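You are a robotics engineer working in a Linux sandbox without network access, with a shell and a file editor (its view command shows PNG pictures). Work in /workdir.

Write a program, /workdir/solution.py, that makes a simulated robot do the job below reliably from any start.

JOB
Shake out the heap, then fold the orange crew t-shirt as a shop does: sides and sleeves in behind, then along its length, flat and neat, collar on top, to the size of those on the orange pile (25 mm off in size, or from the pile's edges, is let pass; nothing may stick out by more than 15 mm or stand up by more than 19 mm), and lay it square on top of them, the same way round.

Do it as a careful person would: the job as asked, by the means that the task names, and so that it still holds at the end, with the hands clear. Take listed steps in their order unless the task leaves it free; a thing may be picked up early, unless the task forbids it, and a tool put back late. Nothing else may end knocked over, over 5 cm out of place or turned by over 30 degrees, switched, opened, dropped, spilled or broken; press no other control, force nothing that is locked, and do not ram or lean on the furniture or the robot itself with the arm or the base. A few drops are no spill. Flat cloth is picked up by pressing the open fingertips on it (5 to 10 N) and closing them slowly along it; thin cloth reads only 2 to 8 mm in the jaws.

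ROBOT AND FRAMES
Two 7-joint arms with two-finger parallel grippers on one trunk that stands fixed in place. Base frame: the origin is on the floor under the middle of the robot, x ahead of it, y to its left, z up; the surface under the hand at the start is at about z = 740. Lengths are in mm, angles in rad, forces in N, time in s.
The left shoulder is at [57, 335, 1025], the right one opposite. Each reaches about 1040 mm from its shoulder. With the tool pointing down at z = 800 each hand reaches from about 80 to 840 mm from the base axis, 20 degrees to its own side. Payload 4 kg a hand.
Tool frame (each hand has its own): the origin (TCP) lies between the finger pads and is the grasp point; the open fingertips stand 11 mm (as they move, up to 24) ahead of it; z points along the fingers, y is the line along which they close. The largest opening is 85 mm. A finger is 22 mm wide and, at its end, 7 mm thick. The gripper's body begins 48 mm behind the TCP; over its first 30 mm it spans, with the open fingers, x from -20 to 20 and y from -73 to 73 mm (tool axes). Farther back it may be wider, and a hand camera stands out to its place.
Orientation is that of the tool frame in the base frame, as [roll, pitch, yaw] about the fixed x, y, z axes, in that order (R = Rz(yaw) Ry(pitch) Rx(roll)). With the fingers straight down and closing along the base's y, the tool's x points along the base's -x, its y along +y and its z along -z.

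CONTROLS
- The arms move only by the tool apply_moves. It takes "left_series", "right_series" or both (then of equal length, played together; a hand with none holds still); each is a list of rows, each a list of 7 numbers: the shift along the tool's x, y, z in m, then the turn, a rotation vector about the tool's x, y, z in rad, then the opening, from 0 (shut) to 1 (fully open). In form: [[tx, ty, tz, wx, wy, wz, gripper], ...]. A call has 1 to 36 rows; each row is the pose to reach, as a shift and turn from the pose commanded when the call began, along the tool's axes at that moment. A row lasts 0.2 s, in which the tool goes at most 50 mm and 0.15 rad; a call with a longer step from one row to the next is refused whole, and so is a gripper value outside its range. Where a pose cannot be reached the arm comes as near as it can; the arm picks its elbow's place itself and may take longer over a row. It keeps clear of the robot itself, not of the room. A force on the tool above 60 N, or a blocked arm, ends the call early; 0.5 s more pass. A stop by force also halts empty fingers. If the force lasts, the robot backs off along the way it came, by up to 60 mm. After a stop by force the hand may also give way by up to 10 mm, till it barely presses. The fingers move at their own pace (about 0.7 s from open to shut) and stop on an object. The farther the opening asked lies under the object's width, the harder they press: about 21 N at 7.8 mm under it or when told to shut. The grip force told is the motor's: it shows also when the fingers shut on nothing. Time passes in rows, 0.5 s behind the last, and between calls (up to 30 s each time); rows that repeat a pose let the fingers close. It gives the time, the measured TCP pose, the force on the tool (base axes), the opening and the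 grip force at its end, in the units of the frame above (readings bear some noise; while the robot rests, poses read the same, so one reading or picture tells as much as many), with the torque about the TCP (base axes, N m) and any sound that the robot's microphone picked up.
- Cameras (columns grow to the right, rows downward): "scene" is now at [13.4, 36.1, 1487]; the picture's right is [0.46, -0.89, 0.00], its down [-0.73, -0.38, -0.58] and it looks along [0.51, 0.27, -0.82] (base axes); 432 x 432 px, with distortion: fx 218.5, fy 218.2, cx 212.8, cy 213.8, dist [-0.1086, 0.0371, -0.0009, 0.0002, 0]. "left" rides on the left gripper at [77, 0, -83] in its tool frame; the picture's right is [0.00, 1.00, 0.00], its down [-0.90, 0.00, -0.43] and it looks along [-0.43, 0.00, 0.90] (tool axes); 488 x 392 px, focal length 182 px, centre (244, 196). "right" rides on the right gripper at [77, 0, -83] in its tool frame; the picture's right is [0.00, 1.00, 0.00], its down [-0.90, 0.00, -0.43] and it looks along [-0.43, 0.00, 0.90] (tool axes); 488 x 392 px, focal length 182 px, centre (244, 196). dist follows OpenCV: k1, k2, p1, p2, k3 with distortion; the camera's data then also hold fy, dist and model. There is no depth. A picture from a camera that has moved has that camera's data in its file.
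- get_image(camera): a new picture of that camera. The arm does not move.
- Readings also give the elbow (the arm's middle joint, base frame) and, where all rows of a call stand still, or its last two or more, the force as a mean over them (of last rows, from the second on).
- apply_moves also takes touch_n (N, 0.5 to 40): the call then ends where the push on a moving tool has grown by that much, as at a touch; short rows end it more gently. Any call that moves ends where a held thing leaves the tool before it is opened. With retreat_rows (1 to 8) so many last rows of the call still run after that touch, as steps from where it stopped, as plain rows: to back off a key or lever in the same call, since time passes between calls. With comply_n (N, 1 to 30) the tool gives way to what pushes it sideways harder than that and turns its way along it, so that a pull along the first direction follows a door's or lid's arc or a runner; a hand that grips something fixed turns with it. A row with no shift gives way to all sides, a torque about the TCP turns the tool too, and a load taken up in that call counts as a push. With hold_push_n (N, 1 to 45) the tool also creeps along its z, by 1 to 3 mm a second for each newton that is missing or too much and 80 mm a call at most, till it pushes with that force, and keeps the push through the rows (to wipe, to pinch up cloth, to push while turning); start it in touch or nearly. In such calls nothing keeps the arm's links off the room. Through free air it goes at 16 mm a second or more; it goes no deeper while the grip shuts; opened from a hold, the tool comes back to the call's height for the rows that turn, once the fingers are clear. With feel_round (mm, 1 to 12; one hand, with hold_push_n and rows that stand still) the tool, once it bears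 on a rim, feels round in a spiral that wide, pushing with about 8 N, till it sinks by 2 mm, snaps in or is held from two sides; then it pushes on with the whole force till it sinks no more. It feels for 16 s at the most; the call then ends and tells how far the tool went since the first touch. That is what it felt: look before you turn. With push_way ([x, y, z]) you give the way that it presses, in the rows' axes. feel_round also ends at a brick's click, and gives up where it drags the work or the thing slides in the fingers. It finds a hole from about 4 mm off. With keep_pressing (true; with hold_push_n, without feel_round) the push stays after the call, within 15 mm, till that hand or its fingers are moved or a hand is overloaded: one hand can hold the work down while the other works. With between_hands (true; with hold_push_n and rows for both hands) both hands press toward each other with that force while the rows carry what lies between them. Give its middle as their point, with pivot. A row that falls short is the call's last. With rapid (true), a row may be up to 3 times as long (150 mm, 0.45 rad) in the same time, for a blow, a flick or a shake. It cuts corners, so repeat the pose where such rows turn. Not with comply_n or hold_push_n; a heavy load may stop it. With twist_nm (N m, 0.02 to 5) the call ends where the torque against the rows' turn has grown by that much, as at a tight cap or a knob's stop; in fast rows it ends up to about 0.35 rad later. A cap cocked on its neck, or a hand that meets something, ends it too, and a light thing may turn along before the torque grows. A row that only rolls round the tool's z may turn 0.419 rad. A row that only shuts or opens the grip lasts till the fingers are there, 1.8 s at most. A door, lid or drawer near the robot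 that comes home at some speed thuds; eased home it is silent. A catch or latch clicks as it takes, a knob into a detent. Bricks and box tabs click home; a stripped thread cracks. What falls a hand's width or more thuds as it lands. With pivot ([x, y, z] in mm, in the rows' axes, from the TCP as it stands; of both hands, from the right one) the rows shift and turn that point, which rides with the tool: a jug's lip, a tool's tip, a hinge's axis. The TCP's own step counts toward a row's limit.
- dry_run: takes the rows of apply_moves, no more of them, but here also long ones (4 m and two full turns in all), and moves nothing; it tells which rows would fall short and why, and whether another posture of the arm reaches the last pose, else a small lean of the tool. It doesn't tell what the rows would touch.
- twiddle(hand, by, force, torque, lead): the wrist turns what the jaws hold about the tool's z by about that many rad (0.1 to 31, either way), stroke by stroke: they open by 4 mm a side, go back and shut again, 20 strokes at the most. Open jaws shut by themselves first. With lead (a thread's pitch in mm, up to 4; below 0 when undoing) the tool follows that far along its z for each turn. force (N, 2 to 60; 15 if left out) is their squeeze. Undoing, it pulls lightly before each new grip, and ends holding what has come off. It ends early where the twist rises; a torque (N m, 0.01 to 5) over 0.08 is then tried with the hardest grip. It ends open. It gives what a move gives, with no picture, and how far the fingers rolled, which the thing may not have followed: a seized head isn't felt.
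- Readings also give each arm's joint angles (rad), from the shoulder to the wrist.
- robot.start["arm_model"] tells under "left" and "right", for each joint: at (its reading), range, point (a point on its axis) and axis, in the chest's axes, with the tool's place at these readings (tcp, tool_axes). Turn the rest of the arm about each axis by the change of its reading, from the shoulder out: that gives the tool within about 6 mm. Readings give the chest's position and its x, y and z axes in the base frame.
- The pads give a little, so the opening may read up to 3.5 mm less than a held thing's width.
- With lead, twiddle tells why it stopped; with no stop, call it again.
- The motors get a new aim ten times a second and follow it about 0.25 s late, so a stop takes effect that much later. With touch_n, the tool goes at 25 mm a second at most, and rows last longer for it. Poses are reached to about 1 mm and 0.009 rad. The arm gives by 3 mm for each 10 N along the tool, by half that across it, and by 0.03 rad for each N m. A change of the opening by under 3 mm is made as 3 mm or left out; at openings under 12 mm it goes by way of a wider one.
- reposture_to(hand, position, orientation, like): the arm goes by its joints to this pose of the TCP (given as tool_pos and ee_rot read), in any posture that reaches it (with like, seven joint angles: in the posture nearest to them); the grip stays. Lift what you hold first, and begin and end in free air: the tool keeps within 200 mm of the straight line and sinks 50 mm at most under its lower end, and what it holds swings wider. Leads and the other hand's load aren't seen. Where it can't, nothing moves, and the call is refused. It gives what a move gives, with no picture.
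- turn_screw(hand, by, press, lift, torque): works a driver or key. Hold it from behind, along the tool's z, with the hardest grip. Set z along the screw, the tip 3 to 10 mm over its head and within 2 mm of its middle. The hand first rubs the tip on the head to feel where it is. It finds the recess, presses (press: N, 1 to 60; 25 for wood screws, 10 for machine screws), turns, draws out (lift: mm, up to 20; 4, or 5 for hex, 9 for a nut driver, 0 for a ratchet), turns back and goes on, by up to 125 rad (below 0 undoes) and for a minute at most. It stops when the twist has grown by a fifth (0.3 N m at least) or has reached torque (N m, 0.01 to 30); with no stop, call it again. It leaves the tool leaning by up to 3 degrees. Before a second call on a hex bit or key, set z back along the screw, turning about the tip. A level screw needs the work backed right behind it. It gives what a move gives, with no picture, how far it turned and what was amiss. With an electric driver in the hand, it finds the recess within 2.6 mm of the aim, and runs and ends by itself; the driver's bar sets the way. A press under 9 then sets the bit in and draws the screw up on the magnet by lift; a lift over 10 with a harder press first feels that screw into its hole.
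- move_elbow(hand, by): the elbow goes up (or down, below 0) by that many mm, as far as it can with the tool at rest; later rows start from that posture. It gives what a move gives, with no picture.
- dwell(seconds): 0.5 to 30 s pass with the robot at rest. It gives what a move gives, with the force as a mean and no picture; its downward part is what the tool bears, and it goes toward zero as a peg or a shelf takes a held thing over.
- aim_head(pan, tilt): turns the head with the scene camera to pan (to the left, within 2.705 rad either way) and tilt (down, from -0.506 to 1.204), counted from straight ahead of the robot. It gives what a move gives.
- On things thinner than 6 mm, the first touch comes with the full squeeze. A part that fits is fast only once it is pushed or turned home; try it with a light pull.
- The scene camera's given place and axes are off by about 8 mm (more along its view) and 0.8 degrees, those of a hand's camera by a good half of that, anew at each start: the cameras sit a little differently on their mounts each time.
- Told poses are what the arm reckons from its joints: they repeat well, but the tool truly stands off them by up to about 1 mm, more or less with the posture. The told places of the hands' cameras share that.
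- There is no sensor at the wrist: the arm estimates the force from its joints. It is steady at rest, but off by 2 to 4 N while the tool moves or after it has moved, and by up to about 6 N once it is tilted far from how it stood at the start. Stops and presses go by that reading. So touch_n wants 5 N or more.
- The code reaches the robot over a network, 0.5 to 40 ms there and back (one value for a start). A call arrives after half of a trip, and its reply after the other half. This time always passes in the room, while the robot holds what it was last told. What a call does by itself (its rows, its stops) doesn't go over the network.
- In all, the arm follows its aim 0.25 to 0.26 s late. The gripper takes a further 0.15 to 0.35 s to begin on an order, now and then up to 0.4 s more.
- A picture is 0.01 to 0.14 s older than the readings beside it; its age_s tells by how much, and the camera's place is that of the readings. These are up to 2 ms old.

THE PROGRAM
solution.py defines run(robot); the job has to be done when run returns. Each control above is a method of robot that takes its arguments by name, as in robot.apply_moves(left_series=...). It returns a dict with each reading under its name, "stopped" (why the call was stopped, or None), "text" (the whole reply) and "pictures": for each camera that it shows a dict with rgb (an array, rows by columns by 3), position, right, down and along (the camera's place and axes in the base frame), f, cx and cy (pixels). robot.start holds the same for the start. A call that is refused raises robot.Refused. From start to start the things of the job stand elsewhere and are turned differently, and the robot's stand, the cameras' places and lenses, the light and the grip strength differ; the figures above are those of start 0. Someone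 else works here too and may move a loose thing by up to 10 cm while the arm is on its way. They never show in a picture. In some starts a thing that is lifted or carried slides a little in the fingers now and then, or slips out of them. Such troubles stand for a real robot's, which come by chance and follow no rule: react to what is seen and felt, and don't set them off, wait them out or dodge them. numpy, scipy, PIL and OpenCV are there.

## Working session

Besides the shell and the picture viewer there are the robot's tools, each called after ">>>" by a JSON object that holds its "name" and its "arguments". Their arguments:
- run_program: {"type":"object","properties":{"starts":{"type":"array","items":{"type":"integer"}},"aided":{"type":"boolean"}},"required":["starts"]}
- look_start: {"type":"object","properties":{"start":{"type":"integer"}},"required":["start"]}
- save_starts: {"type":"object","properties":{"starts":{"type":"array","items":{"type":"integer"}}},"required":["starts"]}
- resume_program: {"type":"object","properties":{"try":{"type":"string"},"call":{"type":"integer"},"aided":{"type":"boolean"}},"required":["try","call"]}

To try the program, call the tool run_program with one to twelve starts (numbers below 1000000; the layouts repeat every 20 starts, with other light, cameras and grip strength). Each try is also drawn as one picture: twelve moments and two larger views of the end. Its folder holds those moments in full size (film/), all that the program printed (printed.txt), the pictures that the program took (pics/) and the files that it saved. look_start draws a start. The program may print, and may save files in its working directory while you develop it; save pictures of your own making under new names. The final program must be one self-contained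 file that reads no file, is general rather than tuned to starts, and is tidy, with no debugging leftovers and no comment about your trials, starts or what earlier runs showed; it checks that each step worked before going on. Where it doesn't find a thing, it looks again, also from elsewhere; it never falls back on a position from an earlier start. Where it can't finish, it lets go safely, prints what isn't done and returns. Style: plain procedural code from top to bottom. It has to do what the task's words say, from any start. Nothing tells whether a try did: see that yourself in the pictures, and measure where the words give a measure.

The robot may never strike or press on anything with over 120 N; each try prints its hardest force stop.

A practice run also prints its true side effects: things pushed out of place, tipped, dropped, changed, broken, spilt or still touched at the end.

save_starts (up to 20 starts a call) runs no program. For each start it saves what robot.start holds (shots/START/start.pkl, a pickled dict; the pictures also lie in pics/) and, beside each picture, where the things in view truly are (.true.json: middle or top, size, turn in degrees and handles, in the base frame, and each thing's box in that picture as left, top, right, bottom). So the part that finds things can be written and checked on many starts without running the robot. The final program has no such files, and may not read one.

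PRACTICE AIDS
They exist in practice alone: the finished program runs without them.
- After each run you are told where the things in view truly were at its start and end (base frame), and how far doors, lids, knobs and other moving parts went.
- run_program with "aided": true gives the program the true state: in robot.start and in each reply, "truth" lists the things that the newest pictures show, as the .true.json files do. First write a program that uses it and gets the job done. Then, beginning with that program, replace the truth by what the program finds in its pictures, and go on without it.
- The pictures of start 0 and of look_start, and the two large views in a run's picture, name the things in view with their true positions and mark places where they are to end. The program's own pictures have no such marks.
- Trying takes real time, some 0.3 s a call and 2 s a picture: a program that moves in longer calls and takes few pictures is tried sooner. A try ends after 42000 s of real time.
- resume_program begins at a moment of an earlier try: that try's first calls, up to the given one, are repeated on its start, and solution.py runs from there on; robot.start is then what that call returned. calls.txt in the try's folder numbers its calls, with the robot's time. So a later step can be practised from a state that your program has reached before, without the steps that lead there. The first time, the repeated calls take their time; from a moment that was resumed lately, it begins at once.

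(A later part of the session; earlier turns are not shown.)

```bash
cd /workdir && wc -l src/*.py && cat src/f_fold.py
```

```text
  130 src/a_head.py
  117 src/b_motion.py
  198 src/c_vision.py
  140 src/d_fit.py
  250 src/e_steps.py
  208 src/f_fold.py
   85 src/g_run.py
   75 src/z_dev.py
 1203 total


# ---------------------------------------------------------------- folding

SIDE_LEVELS = np.linspace(20, 615, 44)  # the levels above the hem at which the sides' creases are checked


def arch(first, target, start, end, height):
    """Poses along an arch on which a flap hangs without pulling, turning from one orientation to another."""
    (tilt, yaw), (last_tilt, last_yaw) = tilt_and_yaw(start), tilt_and_yaw(end)
    return [tips_on(first + share * (target - first), TABLE + height + 0.42 * distance(target, first) * np.sin(np.pi * share),
                    rotation(tilt + share * (last_tilt - tilt)) @ pointing(yaw + share * wrapped(last_yaw - yaw)))
            for share in np.linspace(0.125, 1, 8)]


def swing_over(arches):
    """Carry what the hands hold along an arch for each, slowing down at the end."""
    legs = [dict(zip(arches, poses)) for poses in zip(*arches.values())]
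    carry(list(arches), *legs[:-1], {**legs[-1], "speed": 200.0}, {}, speed=450.0)


def fold_over(anchor, crease, outward, grips, slack, ending, layers):
    """Carry what the hands hold over a crease's places in an anchored frame, till the cloth folds there, and let go.

    grips are the places where the held cloth would lie flat, slack is what the bend takes up on the way
    of each hand, and ending gives the last orientation of a hand that has to turn with the cloth.
    """
    start, out = {hand: state[hand]["axes"] for hand in HANDS}, turned(outward, anchor["angle"])
    along = turned(out, np.pi / 2)
    ends = placed(follow(anchor, snap("scene")), crease[[0, len(crease) // 2, -1]])
    targets = {hand: mirrored(grips[hand], line) + slack[hand] * out for hand, line in zip(HANDS, (ends[:2], ends[1:]))}
    way_back, first = {hand: [] for hand in HANDS}, 0
    for _ in range(4):
        arches = {hand: arch(grips[hand], targets[hand], start[hand], ending.get(hand, table_axes(hand, targets[hand], None, 0.55)),
                             LAYER * layers + 12) for hand in HANDS}
        swing_over({hand: way_back[hand] + arches[hand][first:] for hand in HANDS})
        picture = snap("scene")
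        frame = follow(anchor, picture)
        places = placed(frame, crease)
        gaps = edge_gaps(picture, places, np.tile(out, (len(places), 1)), TABLE + 1.6 * layers, 70)
        lines = {hand: line_near((places - targets[hand]) @ along, gaps, 140) for hand in HANDS}
        short = [lines[hand][0] for hand in HANDS]
        log("short", lines, gaps[::3])  # DEV
        if max(short) < 8 and min(short) > -11:
            break
        for hand in HANDS:
            targets[hand] = targets[hand] - np.clip(1.9 * lines[hand][0], -80, 80) * out
        if outward[0]:  # a sleeve can swing, so that the crease turns
            targets["right"] += np.clip(-200 * lines["right"][1], -30, 30) * along
        first = 3 if min(short) < -11 else 6
        way_back = {hand: arches[hand][-2:first - 2:-1] for hand in HANDS}
    move(shifted(HANDS, -7 * UP), speed=150.0)
    let_go(HANDS, -38 * out, 24.0)
    return frame


def held_places():
    return {hand: fingertips(hand)[:2] for hand in HANDS}


def open_flap(shirt, fit):
    """Turn the folded corner of the hem out, so that the shirt lies open; the left hand keeps it.

    The corner is found by the hem's stitching and the shadow of the side's edge.
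    """
    stitch = 208 + faint_line(shirt["picture"], fit, np.array([208, 430]), np.array([0, -150]), [1, 0], 33, [(-7, 0.5), (0, -1), (7, 0.5)])
    edge = 480 + faint_line(shirt["picture"], fit, np.array([180, 480]), np.array([-110, 0]), [0, 1], 48, [(-4, 1), (3, -1)])
    log("flap", stitch, edge)  # DEV
    spot, target = placed(fit, [stitch - 3, edge - 17]), placed(fit, [-168, 30])
    pinch({"left": spot}, {"left": table_axes("left", spot, 1.5)}, placed(fit, [0, 247]), 25.0, layers=VARIANT["flap"], force=2.0, thickness=(1.0, 3.85))
    swing_over({"left": arch(spot, target, state["left"]["axes"], table_axes("left", target), 42)})
    anchor = anchored(fit, shirt, [1, 0.55], 262)
    if follow(anchor, snap("scene"))["in place"] < 0.35 and not MOCK:
        raise Setback("the shirt did not open flat")
    return anchor


def strip_width(up):
    """How wide the shirt is folded: a little narrower toward the hem, which is to lie hidden."""
    return state["pile"]["size"][1] + np.interp(up, [0, 320, 620], [VARIANT["taper"], -14, -10])


def fold_right_side(frame):
    """Fold the side whose sleeve and corner the hands hold onto the back."""
    grips = {"left": placed(frame, [-212, 20]), "right": held_places()["right"] + turned([0, -12], frame["angle"])}
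    return fold_over(frame, np.c_[-strip_width(SIDE_LEVELS) / 2, SIDE_LEVELS], [-1, 0], grips, {"left": 34, "right": 50},
                     {"right": pointing(1.1, 0.55, 1.25)}, 5)


def fold_left_side(shirt, fit):
    """Fold the other side onto the back, so that the strip is as wide as the pile."""
    local = unplaced(fit, shirt["outline"])
    middles = edges_across(local, -1, SIDE_LEVELS) + strip_width(SIDE_LEVELS) / 2
    middle = np.polyval(np.polyfit(SIDE_LEVELS, middles, 1), SIDE_LEVELS)
    middle += np.percentile((middles - middle)[SIDE_LEVELS > 320], 25)
    crease = np.c_[middle + strip_width(SIDE_LEVELS) / 2, SIDE_LEVELS]
    points = {"right": best_spot(shirt, fit, "right", [1, 0.5], 16), "left": best_spot(shirt, fit, "left", [1, -1], 16)}
    log("side", points, middles[::3], middle[[0, -1]])  # DEV
    if points["left"][0] - crease[0, 0] < 40 or points["right"][0] - crease[-1, 0] < 90:
        raise Setback("a side does not lie out for folding")
    spots = {hand: placed(fit, points[hand]) for hand in HANDS}
    pinch(spots, {hand: table_axes(hand, spots[hand], None, lean) for hand, lean in zip(HANDS, (0.58, 0.86))}, placed(fit, [0, 300]), 38.0)
    return fold_over(anchored(fit, shirt, [-1, 0], -60), crease, [1, 0], held_places(), {"left": 10, "right": 54},
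                     {"right": pointing(-0.5, 0.35, 1.1)}, 6)


def strip_in(shirt, fit):
    """The pattern's frame, set square on the upper part of the folded shirt, and the outline in it."""
    local = unplaced(fit, shirt["outline"])
    low, high = local[:, 1].min(), local[:, 1].max()
    sides = np.array([edge_line(local, side, (max(low + 40, high - 450), high - 65)) for side in (-1, 1)])
    log("strip", [edges_across(local, side, np.linspace(low + 40, high - 65, 7)) for side in (-1, 1)], low, high)  # DEV
    middle = sides.mean(0)
    frame = {"origin": placed(fit, [middle[1], 0]), "angle": fit["angle"] - middle[0]}
    return frame, unplaced(frame, shirt["outline"])


def fold_length(shirt, fit):
    """Fold the hem up over the back, so that the packet is as long as those on the pile."""
    frame, local = strip_in(shirt, fit)
    level, bearing = local[:, 1].max() - state["pile"]["size"][0] + 6, frame["angle"] - np.pi / 2
    points = {}
    for hand in HANDS:
        up = edge_at(local, 80 * SIDE[hand], -1) + 19
        points[hand] = np.array([np.polyval(edge_line(local, SIDE[hand], (up + 15, up + 90)), up) - VARIANT["hemin"] * SIDE[hand], up])
    spots = {hand: placed(frame, points[hand]) for hand in HANDS}
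    pinch(spots, {hand: table_axes(hand, spots[hand]) for hand in HANDS}, placed(frame, [0, 130]), 2 * VARIANT["hemin"] + 16, layers=3, force=9.0, tilt=0.1)
    aside = turned([(points["left"][0] + points["right"][0]) / 2, 0], frame["angle"])
    ending = {hand: pointing(bearing - SIDE[hand] * 2.3, 0.45, bearing - SIDE[hand] * 2.1) for hand in HANDS}
    return fold_over(anchored(frame, shirt, [0, 1], level + 90), np.linspace([110, level], [-110, level], 30), [0, -1],
                     {hand: spot - aside for hand, spot in held_places().items()}, {"left": 72, "right": 60}, ending, 12)


def holding(grip, middle, z, bearing, slope=0.0):
    """Both hands at the packet's fold, to either side of a point; the packet runs down from it, sloping toward a bearing."""
    toward_collar = at_height(np.sin(slope) * heading(bearing), -np.cos(slope))
    poses = {}
    for hand in HANDS:
        tips = at_height(middle + SIDE[hand] * grip["half"] * heading(bearing + np.pi / 2), z) + SIDE[hand] * grip["stagger"] * toward_collar
        axes = rotation(at_height(-0.15 * SIDE[hand] * heading(bearing), 0)) @ in_air(hand, tips, bearing + grip[hand])["axes"]
        poses[hand] = {"at": tips - tips_ahead(5) * axes[:, 2], "axes": axes}
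    return poses


def lift_onto_pile(frame):
    """Lift the packet by its fold, and lay it on the pile with its front up and its collar away."""
    find_pile(state["pile"]["origin"])
    packet, pile = shirt_in([picture_from_above(placed(frame, [0, 490]))], TABLE + 16), state["pile"]
    frame, local = strip_in(packet, frame)
    low = local[:, 1].min()
    half = np.mean([side * edges_across(local, side, low + np.array([35, 50])) for side in (-1, 1)]) - VARIANT["inset"]
    crease = [edge_at(local, SIDE[hand] * (half - 15), -1) for hand in HANDS]
    length = local[:, 1].max() - np.mean(crease)
    log("packet", half, crease, length)  # DEV
    spots = {hand: placed(frame, [SIDE[hand] * half, up + 18]) for hand, up in zip(HANDS, crease)}
    start, bearing = np.mean(list(spots.values()), axis=0), frame["angle"] - np.pi / 2
    pinch(spots, {hand: table_axes(hand, spots[hand], bearing - SIDE[hand] * 1.45, 0.2) for hand in HANDS}, packet["middle"],
          64.0, layers=3, tilt=0.16, thickness=(5.0, JAWS))
    grip = {"half": half, "stagger": (crease[0] - crease[1]) / 2, **{hand: angle_of(state[hand]["axes"][:, 0]) - bearing for hand in HANDS}}
    clear, way = pile["top"] + length + 25, -(length - 15) * heading(bearing)
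    rising = [holding(grip, start + 0.7 * (1 - np.cos(phase)) * way, TABLE + 25 + (length - 15) * np.sin(phase), bearing, phase - 1.57)
              for phase in (0.4, 0.8, 1.2, 1.57)]
    far, near = length / 2 + 20, -length / 2 + 27
    course = [(far, length + 25, 0.0), (far, length - 10, 0.0), (far - 40, length - 40, 0.1), (far - 120, length - 115, 0.4),
              (near + 120, 135, 0.9), (near + 40, 60, 1.3), (near, 22, 1.5)]
    legs = [holding(grip, placed(pile, [along, 0]), pile["top"] + height, pile["angle"], slope) for along, height, slope in course]
    carry(HANDS, *rising, holding(grip, start + 0.5 * way, clear, bearing), legs[0], {"rows": 2}, speed=350.0)
    peek("over pile")  # DEV
    carry(HANDS, *legs[1:], {}, speed=250.0)
    let_go(HANDS, -48 * heading(pile["angle"]), 30.0)


def bumps_on_pile():
    """The places where the laid shirt stands up from its usual level, and by how much; the highest first."""
    pile = state["pile"]
    pictures = [picture_from_above(pile["origin"] + [0, aside]) for aside in (60, -60)]
    places = placed(pile, np.stack(np.meshgrid(np.arange(-165, 150, 1.5), np.arange(-118, 119, 1.5), indexing="ij"), -1))
    heights = heights_at(pictures, places, pile["top"] + np.arange(-10, 70, 2.0))
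    log("heights", np.percentile(heights, [5, 50, 95, 100]))  # DEV
    heights, bumps = heights - np.median(heights), []
    for _ in range(4):
        top = np.unravel_index(heights.argmax(), heights.shape)
        bumps.append((places[top], heights[top]))
        heights[np.linalg.norm(places - places[top], axis=-1) < 42] = 0
    log("bumps", [[*unplaced(pile, place), height] for place, height in bumps])  # DEV
    return bumps


def pat_flat():
    """Press down whatever stands up from the laid shirt; gives the height of the highest bump that is left."""
    for again in (True, False):
        bumps = bumps_on_pile()
        if not again or bumps[0][1] < 10:
            return bumps[0][1]
        legs = []
        for place in [place for place, height in bumps if height > 8]:
            high, low = ({"right": {**tips_on(place, state["pile"]["top"] + z, table_axes("right", place), 22), "open": 22.0}} for z in (62, VARIANT["pat"]))
            legs += [high, {**low, "speed": 130.0}, {}, high]
        move(legs[0], {}, speed=650.0)
        move(*legs[1:], speed=400.0)


def overhang():
    """How far the cloth reaches beyond the pile's near, right, far and left edge."""
    pile = state["pile"]
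    found = patches(orange_at([picture_from_above(pile["origin"])], at_height(GRID, pile["top"] + 6)), GRID, 40000)
    local = unplaced(pile, min(found, key=lambda patch: distance(patch["middle"], pile["origin"]))["outline"])
    return np.r_[-local.min(0), local.max(0)] - np.tile(pile["size"] / 2, 2)
```

```bash
cd /workdir && cat src/g_run.py src/z_dev.py
```

```text
# ---------------------------------------------------------------- the job

def check_time():
    if state["reply"]["clock"] > TIME_LIMIT:
        raise TimeoutError


def find_pile(spot):
    """Look for the pile near a spot, till it is seen from straight above."""
    for _ in range(4):
        found = patches(orange_at([picture_from_above(spot)], at_height(GRID, TABLE + 32)), GRID, 40000)
        if not found:
            spot = spot + [-90, 0]
            continue
        pile = rectangle_of(min(found, key=lambda patch: patch["middle"][1])["outline"])
        spot, last = pile["origin"], spot
        if distance(spot, last) < 25:
            break
    state["pile"] = {**pile, "top": TABLE + 39}
    log("pile", state["pile"])  # DEV


def free_hands(keep_one=False):
    """Set down what the hands hold, and open them. A single hand that holds the shirt up may keep it."""
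    if keep_one and holds("right"):
        return let_go(["left"])
    held = [hand for hand in HANDS if holds(hand) and state[hand]["at"][2] > TABLE + 120]
    try:
        if len(held) == 2:
            span = min(hands_apart(), 500)
            move(abreast(np.array([450.0, 330.0]), 1100, span, 0.0), abreast(np.array([700.0, 330.0]), TABLE + 110, span, 0.0))
        elif held:
            hand, other = held[0], OTHER[held[0]]
            move(shifted([other], 60 * UP), {other: in_air(other, at_height(DRAWING[hand][2], 1080)), hand: in_air(hand, [480, 280, 1300])},
                 {hand: in_air(hand, [620, 280, TABLE + 130])})
    except Setback:
        pass
    let_go(HANDS)


def begin(robot):
    state.update(robot=robot, reply=robot.start, tries=0, head={}, yaws={"left": 0.0, "right": 0.0})
    for hand in HANDS:
        state[hand] = {**measured(hand), "open": JAWS}
    unwound = {hand: azimuth(hand, state[hand]["at"]) - SIDE[hand] * robot.start[hand + "_joint angles"][6] / 2 for hand in HANDS}
    move({hand: {"at": state[hand]["at"] + 60 * UP, "axes": pointing(unwound[hand])} for hand in HANDS},
         {"left": camera_over("left", (560, 480), 1250), "right": camera_over("right", (590, -250), 1230, 0.0, 0.15)}, speed=650.0)
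    note(robot.aim_head(pan=0.3, tilt=0.6))
    find_pile(np.array([620.0, -250.0]))


def fold_and_lay(frame):
    frame = fold_right_side(frame)
    state["folding"] = True  # DEV
    shirt = look()
    fit = settle(frame, *resample(shirt["outline"], 4))
    log_fit(fit, shirt)  # DEV
    frame = fold_left_side(shirt, fit)
    lift_onto_pile(fold_length(look(), frame))
    state["all"] = True  # DEV
    bump, beyond = pat_flat(), overhang()
    log("END", bump, beyond)  # DEV
    finale()  # DEV


def run(robot):
    begin(robot)
    setbacks = 0
    while True:
        try:
            if setbacks:
                check_time()
                free_hands(keep_one=setbacks % 3 > 0)
            fold_and_lay(open_flap(*shake_out()))
            return
        except Setback as setback:
            log("SETBACK", setback)  # DEV
            setbacks += 1
            if setbacks > 12 or state.get('folding'):
                return
        except TimeoutError:
            print("out of time")
            return


import os, re, time
START = int(re.findall(r"\d+", os.getcwd())[-1])
TIME_LIMIT = float(os.environ.get("TL", 80))
MOCK = "/local/" in os.getcwd()
K = int(os.environ.get("VAR", START)) % 12
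VARIANT = dict(flap=(5.25, 5.9)[K % 2], taper=(-34, -52)[K // 2 % 2], hemin=(14, 22)[(K + K // 4) % 2], inset=(17, 27)[K // 3 % 2], pat=(15, 10)[K // 6])
T0 = time.time()
LOG = open("log.txt", "w", buffering=1)


def brief(x):
    if isinstance(x, dict):
        return "{" + " ".join("%s=%s" % (k, brief(v)) for k, v in x.items()) + "}"
    if isinstance(x, (np.ndarray, list, tuple)):
        return "[" + ",".join(brief(v) for v in x) + "]"
    return ("%.0f" if abs(x) > 8 else "%.2f") % x if isinstance(x, (float, np.floating)) else str(x)


def log(*a):
    print("%.1f" % state["reply"]["clock"], *[brief(x) for x in a], file=LOG)


def trace(rows, r):
    import inspect
    who = [f.function for f in inspect.stack()[2:7] if f.function not in ("move", "carry", "<module>")][:2]
    log("  .", "<".join(who), len(next(iter(rows.values()))), *["| %s %s F%s w%.1f lag%.0f q%s" % (h[0], brief(r[h + "_tool_pos"]), np.round(r[h + "_wrist_force"]).astype(int).tolist(), r[h + "_gripper_width"], lag(h, rows[h][-1]), np.round(r[h + "_joint angles"], 1).tolist()) for h in rows], r["stopped"] or "", "t%d" % (time.time() - T0))
    state.setdefault("tape", []).append({h: [(p["at"].tolist(), p["axes"].tolist(), p["open"]) for p in v] for h, v in rows.items()})
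    if "/local/" in os.getcwd():
        import json
        json.dump(state["tape"], open("tape.json", "w"))


def trace_truth(camera, r):
    if camera == "scene":
        import json
        state.setdefault("arms", []).append({k: np.asarray(v).tolist() for k, v in state["reply"].items() if k.endswith(("_elbow", "_tool_pos", "_ee_rot"))})
        json.dump(state["arms"], open("arms.json", "w"))
    t = r.get("truth") or []
    t = t["things"] if isinstance(t, dict) else t
    log("  pic", camera, *[{k: v for k, v in th.items() if k not in ("name", "box")} for th in t if camera != "right" or state.get("all") if th["name"].startswith("orange") or state.get("all")])


def log_fit(fit, shirt):
    log("FIT", dict(score=fit["score"], origin=fit["origin"], angle=wrapped(fit["angle"]), ink=fit["ink"], face=fit.get("face"), area=shirt["area"] / 1000, neck=share_met(fit, (-85, 85), (600, 700)),
                    sh=[share_met(fit, (s * 85, s * 200), (600, 700)) for s in (-1, 1)], sl=[share_met(fit, (s * 200, s * 400), (380, 700)) for s in (-1, 1)],
                    side=[share_met(fit, (s * 235, s * 260), (30, 370)) for s in (-1, 1)], hem=[share_met(fit, (s * 150, s * 250), (0, 100)) for s in (-1, 1)]))


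def peek(tag, both=False):
    log(tag)
    snap("scene")


def profile(tag):
    log(tag)
    state["all"] = tag == "end"
    snap("scene")


def finale():
    pile = state["pile"]
    move({"left": camera_over("left", pile["origin"] + [-60, 400], 1000, -1.3, 0.75)}, {}, speed=650.0)
    snap("left")


def from_flat(robot):
    begin(robot)
    fit = {"origin": np.array([930.0, 250.0]), "angle": np.pi / 2 + 0.07, "score": 0, "ink": 0}
    shirt = look()
    fit = settle(fit, *resample(shirt["outline"], 4))
    spots = {"left": placed(fit, [-222, 20]), "right": placed(fit, [-330, 520])}
    pinch(spots, {"left": table_axes("left", spots["left"]), "right": table_axes("right", spots["right"], -0.68)}, placed(fit, [0, 300]), 40.0)
    fold_and_lay(anchored(fit, shirt, [1, 0.55], 262))
```

```bash
cd /workdir && cat src/a_head.py src/b_motion.py
```

```text
"""Shake out the heaped t-shirt, fold it as a shop does and lay it on the pile."""

import cv2
import numpy as np
from scipy.ndimage import gaussian_filter1d
from scipy.spatial import cKDTree
from scipy.spatial.transform import Rotation

HANDS = ("left", "right")
OTHER = {"left": "right", "right": "left"}
SIDE = {"left": 1.0, "right": -1.0}
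SHOULDER = {"left": np.array([57.0, 335.0, 1025.0]), "right": np.array([57.0, -335.0, 1025.0])}
HAND_LENGTH = 310.0  # from the wrist to the tool's origin
CAMERA_ON_HAND = np.array([77.0, 0.0, -83.0])
JAWS = 85.0
TABLE = 740.0
TABLE_EDGE = 245.0
UP = np.array([0.0, 0.0, 1.0])

state = {}  # the robot, its last reply, each hand's commanded pose, and the pile


class Setback(Exception):
    """A step did not work, so that the shirt has to be looked at afresh."""


# ---------------------------------------------------------------- geometry

def unit(vector):
    vector = np.asarray(vector, float)
    return vector / max(np.linalg.norm(vector), 1e-9)


def heading(angle):
    return np.array([np.cos(angle), np.sin(angle)])


def angle_of(vector):
    return float(np.arctan2(vector[1], vector[0]))


def wrapped(angle):
    return (angle + np.pi) % (2 * np.pi) - np.pi


def distance(a, b):
    return float(np.linalg.norm(np.subtract(a, b)))


def at_height(spots, z):
    spots = np.asarray(spots, float)[..., :2]
    return np.concatenate([spots, np.full(spots.shape[:-1] + (1,), z)], -1)


def turned(points, angle):
    c, s = np.cos(angle), np.sin(angle)
    return np.asarray(points, float) @ np.array([[c, s], [-s, c]])


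def placed(frame, points):
    """Table places of points given in a flat frame."""
    return turned(points, frame["angle"]) + frame["origin"]


def mirrored(point, line):
    along = unit(line[1] - line[0])
    return 2 * (line[0] + (point - line[0]) @ along * along) - point


def unplaced(frame, points):
    return turned(np.asarray(points, float) - frame["origin"], -frame["angle"])


def rotation(vector):
    return Rotation.from_rotvec(vector).as_matrix()


def turn_between(first, second):
    return Rotation.from_matrix(first.T @ second).as_rotvec()


def azimuth(hand, point):
    return angle_of(np.asarray(point[:2]) - SHOULDER[hand][:2])


def pointing(yaw, lean=0.0, toward=None):
    """Fingers down with the tool's x at yaw, then leant toward a bearing (by default the yaw)."""
    toward = yaw if toward is None else toward
    upright = rotation(yaw * UP) @ np.diag([1.0, -1.0, -1.0])
    return rotation(lean * np.array([np.sin(toward), -np.cos(toward), 0.0])) @ upright


def tilt_and_yaw(axes):
    """An orientation as the turn that leans it from upright, and its yaw."""
    tilt = unit(np.cross(axes[:, 2], UP)) * np.arccos(np.clip(-axes[2, 2], -1, 1))
    return tilt, angle_of((rotation(-tilt) @ axes)[:, 0])


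def wrist_span(hand, point, axes):
    return distance(point - HAND_LENGTH * axes[:, 2], SHOULDER[hand])


def in_air(hand, point, yaw=None):
    """A pose in free air, leaning away from the shoulder as far as the reach asks."""
    point, away = np.asarray(point, float), azimuth(hand, point)
    choices = [pointing(away if yaw is None else yaw, lean, away) for lean in np.arange(0, 1.56, 0.03)]
    return {"at": point, "axes": min(choices, key=lambda axes: max(wrist_span(hand, point, axes), 630.0))}


def tips_ahead(width):
    """How far the fingertips stand ahead of the tool's origin at an opening."""
    return 11 + 55 * (np.sqrt(1 - (0.652 - (JAWS - width) / 114) ** 2) - 0.758)


def table_axes(hand, spot, yaw=None, least=0.0):
    """An orientation with both fingertips level that reaches the spot, its yaw near the one asked."""
    away = azimuth(hand, spot)
    off = 0.0 if yaw is None else wrapped(2 * (yaw - away)) / 2
    choices = [pointing(away + share * off, lean) for share in np.linspace(1, 0, 11) for lean in np.arange(least, 1.07, 0.02)]
    return min(choices, key=lambda axes: max(wrist_span(hand, tips_on(spot, TABLE, axes)["at"], axes), 712.0))


def within_reach(hand, spots, reach=975.0):
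    spots = np.asarray(spots)
    return (np.linalg.norm(spots - SHOULDER[hand][:2], axis=-1) < reach) & (spots[..., 0] > TABLE_EDGE + 5)


def tips_on(spot, z, axes, width=5.0):
    """The pose in which the lowest edge of the fingertips is at height z over the spot."""
    return {"at": at_height(spot, z + 11 * abs(axes[2, 0])) - tips_ahead(width) * axes[:, 2], "axes": axes}


# ---------------------------------------------------------------- motion

def measured(hand):
    reply = state["reply"]
    return {"at": np.array(reply[hand + "_tool_pos"], float),
            "axes": Rotation.from_euler("xyz", reply[hand + "_ee_rot"]).as_matrix()}


def lag(hand, pose):
    """How far the hand is from a pose, in mm; a radian counts as 150 mm."""
    now = measured(hand)
    return max(distance(now["at"], pose["at"]), 150 * np.linalg.norm(turn_between(now["axes"], pose["axes"])))


def note(reply):
    """Keep a reply; a hand that is not where it was sent goes on from where it is."""
    state["reply"] = reply
    for hand in HANDS:
        if lag(hand, state[hand]) > 8:
            state[hand].update(measured(hand))


def waypoints(legs, speed):
    """Cut legs into rows. A leg names, for either hand, a new place, axes or opening."""
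    hands = [hand for hand in HANDS if any(hand in leg for leg in legs)]
    rows = {hand: [dict(state[hand])] for hand in hands}
    for leg in legs:
        starts = {hand: rows[hand][-1] for hand in hands}
        ends = {hand: {**starts[hand], **leg.get(hand, {})} for hand in hands}
        turns = {hand: turn_between(starts[hand]["axes"], ends[hand]["axes"]) for hand in hands}
        way = max(distance(starts[hand]["at"], ends[hand]["at"]) for hand in hands)
        turn = max(np.linalg.norm(turns[hand]) for hand in hands)
        count = int(np.ceil(max(leg.get("rows", 1), way / (0.2 * leg.get("speed", speed)), turn / 0.3)))
        for hand in hands:
            start, end = starts[hand], ends[hand]
            rows[hand] += [{"at": start["at"] + share * (end["at"] - start["at"]),
                            "axes": start["axes"] @ rotation(share * turns[hand]),
                            "open": start["open"] + share * (end["open"] - start["open"])}
                           for share in np.arange(1, count + 1) / count]
    return {hand: rows[hand][1:] for hand in hands}


def play(rows, **options):
    """Send one call's rows."""
    series = {}
    for hand, poses in rows.items():
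        at, axes = state[hand]["at"], state[hand]["axes"]
        series[hand + "_series"] = [[*(axes.T @ (pose["at"] - at) / 1000).tolist(),
                                     *turn_between(axes, pose["axes"]).tolist(),
                                     float(np.clip(pose["open"] / JAWS, 0, 1))] for pose in poses]
    try:
        reply = state["robot"].apply_moves(**series, **options)
    except state["robot"].Refused as refusal:  # DEV
        log("REFUSED", refusal)  # DEV
        reply, options = state["robot"].dwell(seconds=0.5), {}  # DEV
    except state["robot"].Refused:
        reply, options = state["robot"].dwell(seconds=0.5), {}
    for hand, poses in rows.items():
        state[hand] = dict(poses[-1])
    note(reply)
    trace(rows, reply)  # DEV
    if reply["stopped"] or not options.get("rapid"):
        for hand in rows:
            state[hand].update(measured(hand))
    if reply["stopped"] and "touch_n" not in options:
        raise Setback("a move was stopped: %s" % reply["stopped"])


def move(*legs, speed=450.0):
    """Run legs in calls of a few seconds each, and make sure that the hands arrive."""
    rows = waypoints(legs, speed)
    count = len(next(iter(rows.values())))
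    for part in np.array_split(np.arange(count), int(np.ceil(count / 15))):
        play({hand: [poses[row] for row in part] for hand, poses in rows.items()}, rapid=True)
        goals = {hand: poses[part[-1]] for hand, poses in rows.items()}
        if max(lag(hand, goals[hand]) for hand in goals) > 10:
            play({hand: poses[:36] for hand, poses in waypoints([goals, {}], 250.0).items()}, rapid=True)
        if max(lag(hand, goals[hand]) for hand in goals) > 40:
            raise Setback("a hand could not get to its place")


def repose(hand, pose):
    """Take the arm to a pose by its joints, with the elbow up and the wrist untwisted."""
    easy = [-SIDE[hand] * azimuth(hand, pose["at"]), 0.3, 0.0, 1.3, 0.0, 1.1, 0.0]
    try:
        note(state["robot"].reposture_to(hand=hand, position=pose["at"].tolist(), like=easy,
                                         orientation=Rotation.from_matrix(pose["axes"]).as_euler("xyz").tolist()))
    except state["robot"].Refused as refusal:  # DEV
        log("REFUSED", refusal)  # DEV
    except state["robot"].Refused:
        pass
    state[hand].update(measured(hand))
    log("repose", hand, state["reply"][hand + "_joint angles"], state[hand]["at"])  # DEV


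def untwist(hand):
    """Bring back an arm that has wound itself toward the end of a joint's range."""
    joints = state["reply"][hand + "_joint angles"]
    if abs(joints[2]) > 1.3 or abs(joints[4]) > 1.7:
        repose(hand, state[hand])


def shifted(hands, shift):
    return {hand: {"at": state[hand]["at"] + shift} for hand in hands}


def holds(hand):
    return state[hand]["open"] == 0 and state["reply"][hand + "_gripper_width"] > 1.0


def carry(hands, *legs, speed=450.0):
    """Move, and make sure that these hands still hold the cloth."""
    move(*legs, speed=speed)
    if not all(holds(hand) for hand in hands):
        raise Setback("the cloth slipped from the fingers")
```

```bash
cd /workdir && cat src/c_vision.py src/d_fit.py
```

```text
# ---------------------------------------------------------------- pictures

CELL = 3.0
GRID = np.stack(np.meshgrid(np.arange(150, 1050, CELL), np.arange(-620, 840, CELL), indexing="ij"), -1)
ORANGE = 0.19


def snap(camera):
    """A picture, with how orange each pixel is and which pixels the hand's open fingers leave free."""
    reply = state["robot"].get_image(camera=camera)
    trace_truth(camera, reply)  # DEV
    picture = prepared(reply["pictures"][camera], camera)
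    return {**picture, **state["head"]} if camera == "scene" else picture


def prepared(picture, camera):
    colour = cv2.GaussianBlur(picture["rgb"].astype(np.float32), (0, 0), 0.6)
    rows, columns = np.indices(colour.shape[:2])
    below, aside = rows - picture["cy"], np.abs(columns - picture["cx"])
    free = (below < 22 + 0.4 * np.maximum(aside - 115, 0)) | ((aside < 48) & (below < 105)) | (camera == "scene")
    return {**picture, "free": free.astype(np.float32), "shade": np.log(colour[..., 0] + 10),
            "orange": (colour[..., 0] - colour[..., 2]) / (colour.sum(-1) + 20)}


def pixels(picture, points):
    """Columns and rows at which points appear; off the picture for those that do not."""
    ray = np.asarray(points, float) - picture["position"]
    depth = np.maximum(ray @ picture["along"], 1.0)
    x, y = ray @ picture["right"] / depth, ray @ picture["down"] / depth
    r2 = x * x + y * y
    k1, k2, p1, p2, k3 = picture["dist"] if picture.get("dist") is not None else np.zeros(5)
    gain = 1 + k1 * r2 + k2 * r2 ** 2 + k3 * r2 ** 3
    column = picture["cx"] + picture["f"] * (x * gain + 2 * p1 * x * y + p2 * (r2 + 2 * x * x))
    row = picture["cy"] + picture.get("fy", picture["f"]) * (y * gain + p1 * (r2 + 2 * y * y) + 2 * p2 * x * y)
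    return [np.where((depth < 20) | (r2 > 3.5), -9, value).astype(np.float32) for value in (column, row)]


def orange_at(pictures, points):
    """How orange a grid of points looks in the first picture that shows each; zero where none does."""
    orange = np.zeros(points.shape[:2], np.float32)
    for picture in reversed(pictures):
        place = pixels(picture, points)
        shown = cv2.remap(picture["free"], *place, cv2.INTER_LINEAR) > 0.99
        orange = np.where(shown, cv2.remap(picture["orange"], *place, cv2.INTER_LINEAR), orange)
    return orange


def patches(orange, places, smallest):
    """The orange patches of a grid: outline, area, middle and the places of the lettering on each."""
    cell = distance(places[0, 0], places[0, 1])
    level = max(ORANGE, 0.5 * np.median(orange[orange > ORANGE])) if np.any(orange > ORANGE) else ORANGE
    mask = cv2.morphologyEx((orange > level).astype(np.uint8), cv2.MORPH_OPEN, np.ones((3, 3), np.uint8))
    found = []
    for contour in cv2.findContours(mask, cv2.RETR_EXTERNAL, cv2.CHAIN_APPROX_NONE)[0]:
        filled = cv2.fillPoly(np.zeros_like(mask), [contour], 1)
        if filled.sum() * cell ** 2 > smallest:
            inner = cv2.erode(filled, np.ones((9, 9), np.uint8)) > 0
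            pale = inner & (orange < 0.8 * np.median(orange[filled > 0]))
            found.append({"outline": places[contour[:, 0, 1], contour[:, 0, 0]], "area": filled.sum() * cell ** 2,
                          "middle": places[filled > 0].mean(0), "lettering": places[pale]})
    return found


def shirt_in(pictures, z=TABLE + 4):
    """The shirt as it lies on the table, told apart from the pile."""
    orange = orange_at(pictures, at_height(GRID, z))
    orange[np.all(np.abs(unplaced(state["pile"], GRID)) < state["pile"]["size"] / 2 + [35, 25], -1)] = 0
    found = [patch for patch in patches(orange, GRID, 4000) if patch["outline"][:, 1].max() > state["pile"]["origin"][1] + 100]
    if not found:
        raise Setback("the shirt is not to be seen on the table")
    return max(found, key=lambda patch: patch["area"])


def hanging_in(picture, below, across):
    """The cloth that hangs in the upright plane through a point, as (offset along across, height)."""
    places = np.stack(np.meshgrid(np.arange(-520, 520, 4.0), np.arange(TABLE - 120, below[2] + 40, 4.0), indexing="ij"), -1)
    points = at_height(below, 0) + places[..., :1] * at_height(across, 0) + places[..., 1:] * UP
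    orange = orange_at([picture], points)
    ray = points - picture["position"]
    for z in (TABLE, state["pile"]["top"]):
        behind = picture["position"][:2] + ray[..., :2] * (z - picture["position"][2]) / np.minimum(ray[..., 2:], -1)
        orange[np.all(np.abs(unplaced(state["pile"], behind)) < state["pile"]["size"] / 2 + 32, -1)] = 0
    found = [patch for patch in patches(orange, places, 9000) if patch["outline"][:, 1].max() > below[2] - 300]
    if not found:
        raise Setback("no cloth hangs from the hands")
    return max(found, key=lambda patch: patch["area"])


def rectangle_of(outline):
    """The frame of an oblong patch: its middle, the bearing of its long side and its size."""
    corners = cv2.boxPoints(cv2.minAreaRect(outline.astype(np.float32))).astype(float)
    long_side = max(corners[1] - corners[0], corners[2] - corners[1], key=np.linalg.norm)
    frame = {"origin": corners.mean(0), "angle": wrapped(2 * angle_of(long_side)) / 2}
    for _ in range(3):
        local = unplaced(frame, outline)
        half = np.ptp(local, axis=0) / 2
        sides = [np.polyfit(*local[(np.abs(local[:, 0]) < 0.7 * half[0]) & (s * local[:, 1] > 0)].T, 1) for s in (-1, 1)]
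        frame = {"origin": placed(frame, [(local[:, 0].min() + local[:, 0].max()) / 2, (sides[0][1] + sides[1][1]) / 2]),
                 "angle": frame["angle"] + (sides[0][0] + sides[1][0]) / 2}
    return {**frame, "size": np.array([2 * half[0], sides[1][1] - sides[0][1]])}


def tip_of(outline, direction, inset):
    """A place to pinch, just inside the outline's farthest point in a direction."""
    tip = outline[np.argmax(outline @ direction)]
    near = outline[np.linalg.norm(outline - tip, axis=1) < 50]
    return tip - inset * unit(unit(tip - near.mean(0)) + 0.5 * np.asarray(direction))


def behind_arms(picture, points):
    """Which of these points an arm may hide from the head's camera."""
    links = []
    for hand in HANDS:
        pose = measured(hand)
        joints = [SHOULDER[hand], state["reply"][hand + "_elbow"],
                  *(pose["at"] + pose["axes"] @ point for point in ([0, 0, -HAND_LENGTH], [40, 0, -170], [25, 0, -70]))]
        links += [np.linspace(first, second, 14) for first, second in zip(joints, joints[1:])]
    arms, rays = np.vstack(links) - picture["position"], points - picture["position"]
    along = rays @ arms.T / np.linalg.norm(rays, axis=1, keepdims=True)
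    return ((arms ** 2).sum(1) - along ** 2).min(1) < 66 ** 2


def edge_gaps(picture, points, normals, z, reach):
    """How far out along each normal the cloth's edge lies from each point; NaN where none shows."""
    steps = np.arange(-reach, reach + 1, 2.0)
    orange = orange_at([picture], at_height(points[:, None] + steps[:, None] * normals[:, None], z))
    level = 0.5 * np.median(orange[orange > ORANGE]) if np.any(orange > ORANGE) else ORANGE
    ends = (orange[:, :-1] > level) & (orange[:, 1:] <= level)
    last = ends.shape[1] - 1 - ends[:, ::-1].argmax(1)
    inside, outside = (orange[np.arange(len(points)), last + step] for step in (0, 1))
    shown = ends.any(1) & ~behind_arms(picture, at_height(points + steps[last, None] * normals, z))
    return np.where(shown, steps[last] + 2 * (inside - level) / np.maximum(inside - outside, 1e-6), np.nan)


def line_near(places, values, spread):
    """Value and slope at zero of the line through the values near there; some are NaN and some are stray."""
    places, values = places[np.isfinite(values)], values[np.isfinite(values)]
    near = np.exp(-0.5 * (places / spread) ** 2)
    if near.sum() < 3:
        return np.zeros(2)
    rows = np.c_[np.ones(len(places)), places / spread]
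    line = np.array([np.median(values[near > 0.5 * near.max()]), 0.0])
    for width in (20, 12, 8, 6):
        weighted = rows.T * near / (1 + ((values - rows @ line) / width) ** 2)
        line = np.linalg.solve(weighted @ rows + np.diag([0, 0.5]), weighted @ values)
    return line / [1, spread]


def adjust_head_camera(shirt):
    """Correct the head camera's place, so that it sees the shirt's outline where the hand's camera does."""
    picture = snap("scene")
    rim, normals = resample(shirt["outline"], 10)
    gaps = edge_gaps(picture, rim, normals, TABLE + 4, 36)
    rim, normals, gaps = (values[np.isfinite(gaps)] for values in (rim, normals, gaps))
    rays = at_height(rim + gaps[:, None] * normals, TABLE + 4) - picture["position"]

    def misses(change):
        place, ways = picture["position"] + 8 * change[:3], rays @ rotation(0.012 * change[3:]).T
        hits = place + ways * (TABLE + 4 - place[2]) / ways[:, 2:]
        return ((hits[:, :2] - rim) * normals).sum(1)

    effects = np.stack([misses(step) - misses(np.zeros(6)) for step in np.eye(6)], 1)
    change = np.zeros(6)
    for width in (20, 12, 8, 6, 4, 4, 3, 3):
        weighted = effects.T / (1 + (misses(change) / width) ** 2) ** 2
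        change -= np.linalg.solve(weighted @ effects + 30 * np.eye(6), weighted @ misses(change) + 30 * change)
    log("head", change, len(gaps), np.mean(np.abs(misses(change)) < 3))  # DEV
    state["head"] = {"position": picture["position"] + 8 * change[:3],
                     **{axis: rotation(0.012 * change[3:]) @ picture[axis] for axis in ("right", "down", "along")}}


def faint_line(picture, frame, start, along, across, reach, marks):
    """How far across from a start a faint line on the cloth lies; marks pairs offsets from it with their brightness."""
    offsets, lengths = np.arange(-reach - 10, reach + 11.0), np.linspace(0, 1, 45)
    responses = []
    for slope in np.arange(-14, 15, 2):
        local = start + lengths[:, None, None] * (along + slope * np.array(across)) + offsets[:, None] * across
        shade = cv2.remap(picture["shade"], *pixels(picture, at_height(placed(frame, local), TABLE + 8)), cv2.INTER_LINEAR)
        response = sum(weight * np.roll(gaussian_filter1d(shade, 1.5, axis=1), -offset, axis=1) for offset, weight in marks)
        responses.append(np.sort(response, axis=0)[8:-8].mean(0)[10:-10])
    log("faint", np.max(responses) * 100, np.max(responses) / np.std(responses))  # DEV
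    return np.max(responses, axis=0).argmax() - reach


def heights_at(pictures, places, levels):
    """The height of the cloth over a grid of places: the level at which two pictures show the same grain."""
    def blurred(image, width):
        return cv2.GaussianBlur(image, (0, 0), width)

    grains = [picture["shade"] - blurred(picture["shade"], 2) for picture in pictures]
    grains = [grain / np.sqrt(blurred(grain ** 2, 2.5) + 2e-5) for grain in grains]
    likeness = []
    for z in levels:
        a, b = (cv2.remap(grain, *pixels(picture, at_height(places, z)), cv2.INTER_CUBIC) for grain, picture in zip(grains, pictures))
        likeness.append(blurred(a * b, 5) / np.sqrt(blurred(a * a, 5) * blurred(b * b, 5) + 1e-9))
    return blurred(cv2.medianBlur(levels[np.argmax(likeness, axis=0)].astype(np.float32), 5), 2)


# ---------------------------------------------------------------- the shirt's pattern

# Half the outline of the shirt lying flat, as (across from the middle, up from the hem).
HALF_PATTERN = np.array([(0, 656), (25, 657), (50, 662), (75, 673), (140, 641), (210, 616), (371, 515),
                         (298, 391), (250, 398), (243, 0), (0, 0)], float)
PATTERN = np.vstack([HALF_PATTERN[::-1], HALF_PATTERN[1:-1] * [-1, 1]])
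HALF_WIDTH, LENGTH, LETTERING = 243.0, 673.0, 457.0


def resample(polygon, step, smooth=7.0):
    """Evenly spaced points round a closed polygon, and their outward normals."""
    closed = np.vstack([polygon, polygon[:1]]).astype(float)
    along = np.r_[0, np.cumsum(np.linalg.norm(np.diff(closed, axis=0), axis=1))]
    marks = np.linspace(0, along[-1], max(int(along[-1] / step), 8), endpoint=False)
    points = np.stack([np.interp(marks, along, closed[:, k]) for k in (0, 1)], 1)
    tangent = gaussian_filter1d(points, smooth / step, axis=0, order=1, mode="wrap")
    normals = np.sign(cv2.contourArea(points.astype(np.float32), True)) * tangent[:, ::-1] * [1, -1]
    return points, normals / (np.linalg.norm(normals, axis=1, keepdims=True) + 1e-9)


EDGE, EDGE_NORMALS = resample(PATTERN, 10)
EDGE_WEIGHT = np.where(EDGE[:, 1] < 380, 0.55, np.where(np.abs(EDGE[:, 0]) < 90, 2.0, 1.2))


def settle(fit, rim, normals):
    """Slide and turn the pattern onto a rim, noting how well each point of its edge is met."""
    fit, tree = dict(fit), cKDTree(np.hstack([rim, 22 * normals]))
    for width in (24, 18, 14, 12, 10, 10, 10):
        points = placed(fit, EDGE)
        far, i = tree.query(np.hstack([points, 22 * turned(EDGE_NORMALS, fit["angle"])]))
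        fit["met"] = np.exp(-0.5 * (far / width) ** 2)
        weight = fit["met"] + 1e-6
        middle = weight @ points / weight.sum()
        arm = points - middle
        rows = np.c_[normals[i], (arm[:, 0] * normals[i, 1] - arm[:, 1] * normals[i, 0]) / 200]
        gap = ((rim[i] - points) * normals[i]).sum(1)
        step = np.linalg.solve(rows.T @ (rows * weight[:, None]) + 0.3 * np.eye(3), rows.T @ (gap * weight))
        fit["origin"] = turned(fit["origin"] - middle, step[2] / 200) + middle + step[:2]
        fit["angle"] += step[2] / 200
    return fit


def depth_in(polygon, points):
    """How far each point lies inside the polygon; below zero outside."""
    polygon = np.asarray(polygon, np.float32)
    return np.array([cv2.pointPolygonTest(polygon, (float(x), float(y)), True) for x, y in points])


def filling(outline, step):
    low = outline.min(0)
    mask = np.zeros(((outline.max(0) - low) / step).astype(int) + 2, np.uint8)
    cv2.fillPoly(mask, [np.round((outline - low) / step).astype(np.int32)[:, ::-1]], 1)
    return np.argwhere(mask) * step + low


def best_spot(shirt, frame, hand, direction, margin, reach=1005.0):
    """The place that the hand reaches, a margin inside the outline, that lies farthest in a direction of the frame."""
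    places = filling(shirt["outline"], CELL)
    places = places[(cKDTree(shirt["outline"]).query(places)[0] > margin) & within_reach(hand, places, reach)]
    if not len(places):
        raise Setback("the shirt is out of reach")
    local = unplaced(frame, places)
    return local[np.argmax(local @ direction)]


def fit_pattern(shirt):
    """The pose of the pattern that explains most of the outline of a partly open shirt."""
    rim, normals = resample(shirt["outline"], 4)
    guesses = []
    for angle in np.arange(0, 2 * np.pi, 0.07):
        i, j = np.nonzero(turned(EDGE_NORMALS, angle) @ normals[::2].T > 0.94)
        cells = np.round((rim[::2][j] - turned(EDGE - [0, LETTERING], angle)[i]) / 12).astype(int)
        low = cells.min(0)
        votes = np.zeros(cells.max(0) - low + 1, np.float32)
        np.add.at(votes, tuple((cells - low).T), EDGE_WEIGHT[i])
        votes = cv2.GaussianBlur(votes, (0, 0), 0.9)
        best = np.unravel_index(votes.argmax(), votes.shape)
        guesses.append((votes.max(), angle, (best + low) * 12.0 - turned([0, LETTERING], angle)))
    inner = filling(shirt["outline"], 15)
    fits = []
    for _, angle, origin in sorted(guesses, key=lambda guess: -guess[0])[:36]:
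        fit = settle({"angle": angle, "origin": origin}, rim, normals)
        spill = np.mean(depth_in(PATTERN, unplaced(fit, inner)) < -15)
        in_band = np.all(np.abs(unplaced(fit, shirt["lettering"]) - [0, LETTERING]) < [110, 40], axis=1)
        fit["ink"] = in_band.sum() * CELL ** 2
        fit["score"] = 10 * fit["met"] @ EDGE_WEIGHT - 2500 * spill + min(fit["ink"] / 8, 150)
        fits.append(fit)
    return max(fits, key=lambda fit: fit["score"])


def anchored(frame, shirt, direction, level):
    """The frame, tied to the part of the outline that lies beyond a level in one of its directions."""
    rim, normals = resample(unplaced(frame, shirt["outline"]), 8)
    part = rim @ direction > level
    return {**frame, "rim": rim[part], "normals": normals[part]}


def follow(frame, picture):
    """Where an anchored frame has slid to, as the head's camera sees it, and what share of its rim is in place."""
    rim, normals = placed(frame, frame["rim"]), turned(frame["normals"], frame["angle"])
    gaps, middle = edge_gaps(picture, rim, normals, TABLE + 5, 44), rim.mean(0)
    effects = np.c_[normals, (turned(rim - middle, np.pi / 2) * normals).sum(1) / 200]
    step = np.zeros(3)
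    for width in (25, 16, 11, 8, 6, 6):
        weight = np.nan_to_num(1 / (1 + ((gaps - effects @ step) / width) ** 2) ** 2)
        step = np.linalg.solve(effects.T * weight @ effects + np.diag([1.5, 1.5, 25]), effects.T * weight @ np.nan_to_num(gaps))
    in_view = max(np.sum(~behind_arms(picture, at_height(rim, TABLE))), 20)
    log("follow", step, weight.sum(), in_view, len(rim))  # DEV
    return {**frame, "origin": turned(frame["origin"] - middle, step[2] / 200) + middle + step[:2],
            "angle": frame["angle"] + step[2] / 200, "in place": weight.sum() / in_view}


def share_met(fit, across, up):
    """How well the shirt follows the pattern's edge within a range across and a range up."""
    part = (EDGE[:, 0] >= min(across)) & (EDGE[:, 0] <= max(across)) & (EDGE[:, 1] >= up[0]) & (EDGE[:, 1] <= up[1])
    return float(fit["met"][part].mean())


def edges_across(local, side, levels):
    """How far across the outline's left (side 1) or right (-1) edge lies at some levels up."""
    bands = [side * local[np.abs(local[:, 1] - level) < 8, 0] for level in levels]
    if sum(len(band) > 0 for band in bands) < 0.8 * len(bands):
        raise Setback("the shirt has lost its shape")
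    return np.interp(levels, *np.transpose([(level, side * band.max()) for level, band in zip(levels, bands) if len(band)]))


def edge_line(local, side, up):
    """Slope and offset of that edge within a range up."""
    levels = np.linspace(*up, 12)
    return np.polyfit(levels, edges_across(local, side, levels), 1)


def edge_at(local, across, sense):
    """How far up (sense 1) or down (-1) the outline reaches at a place across."""
    near = local[np.abs(local[:, 0] - across) < 12, 1]
    if not len(near):
        raise Setback("the shirt has lost its shape")
    return sense * np.max(sense * near)
```

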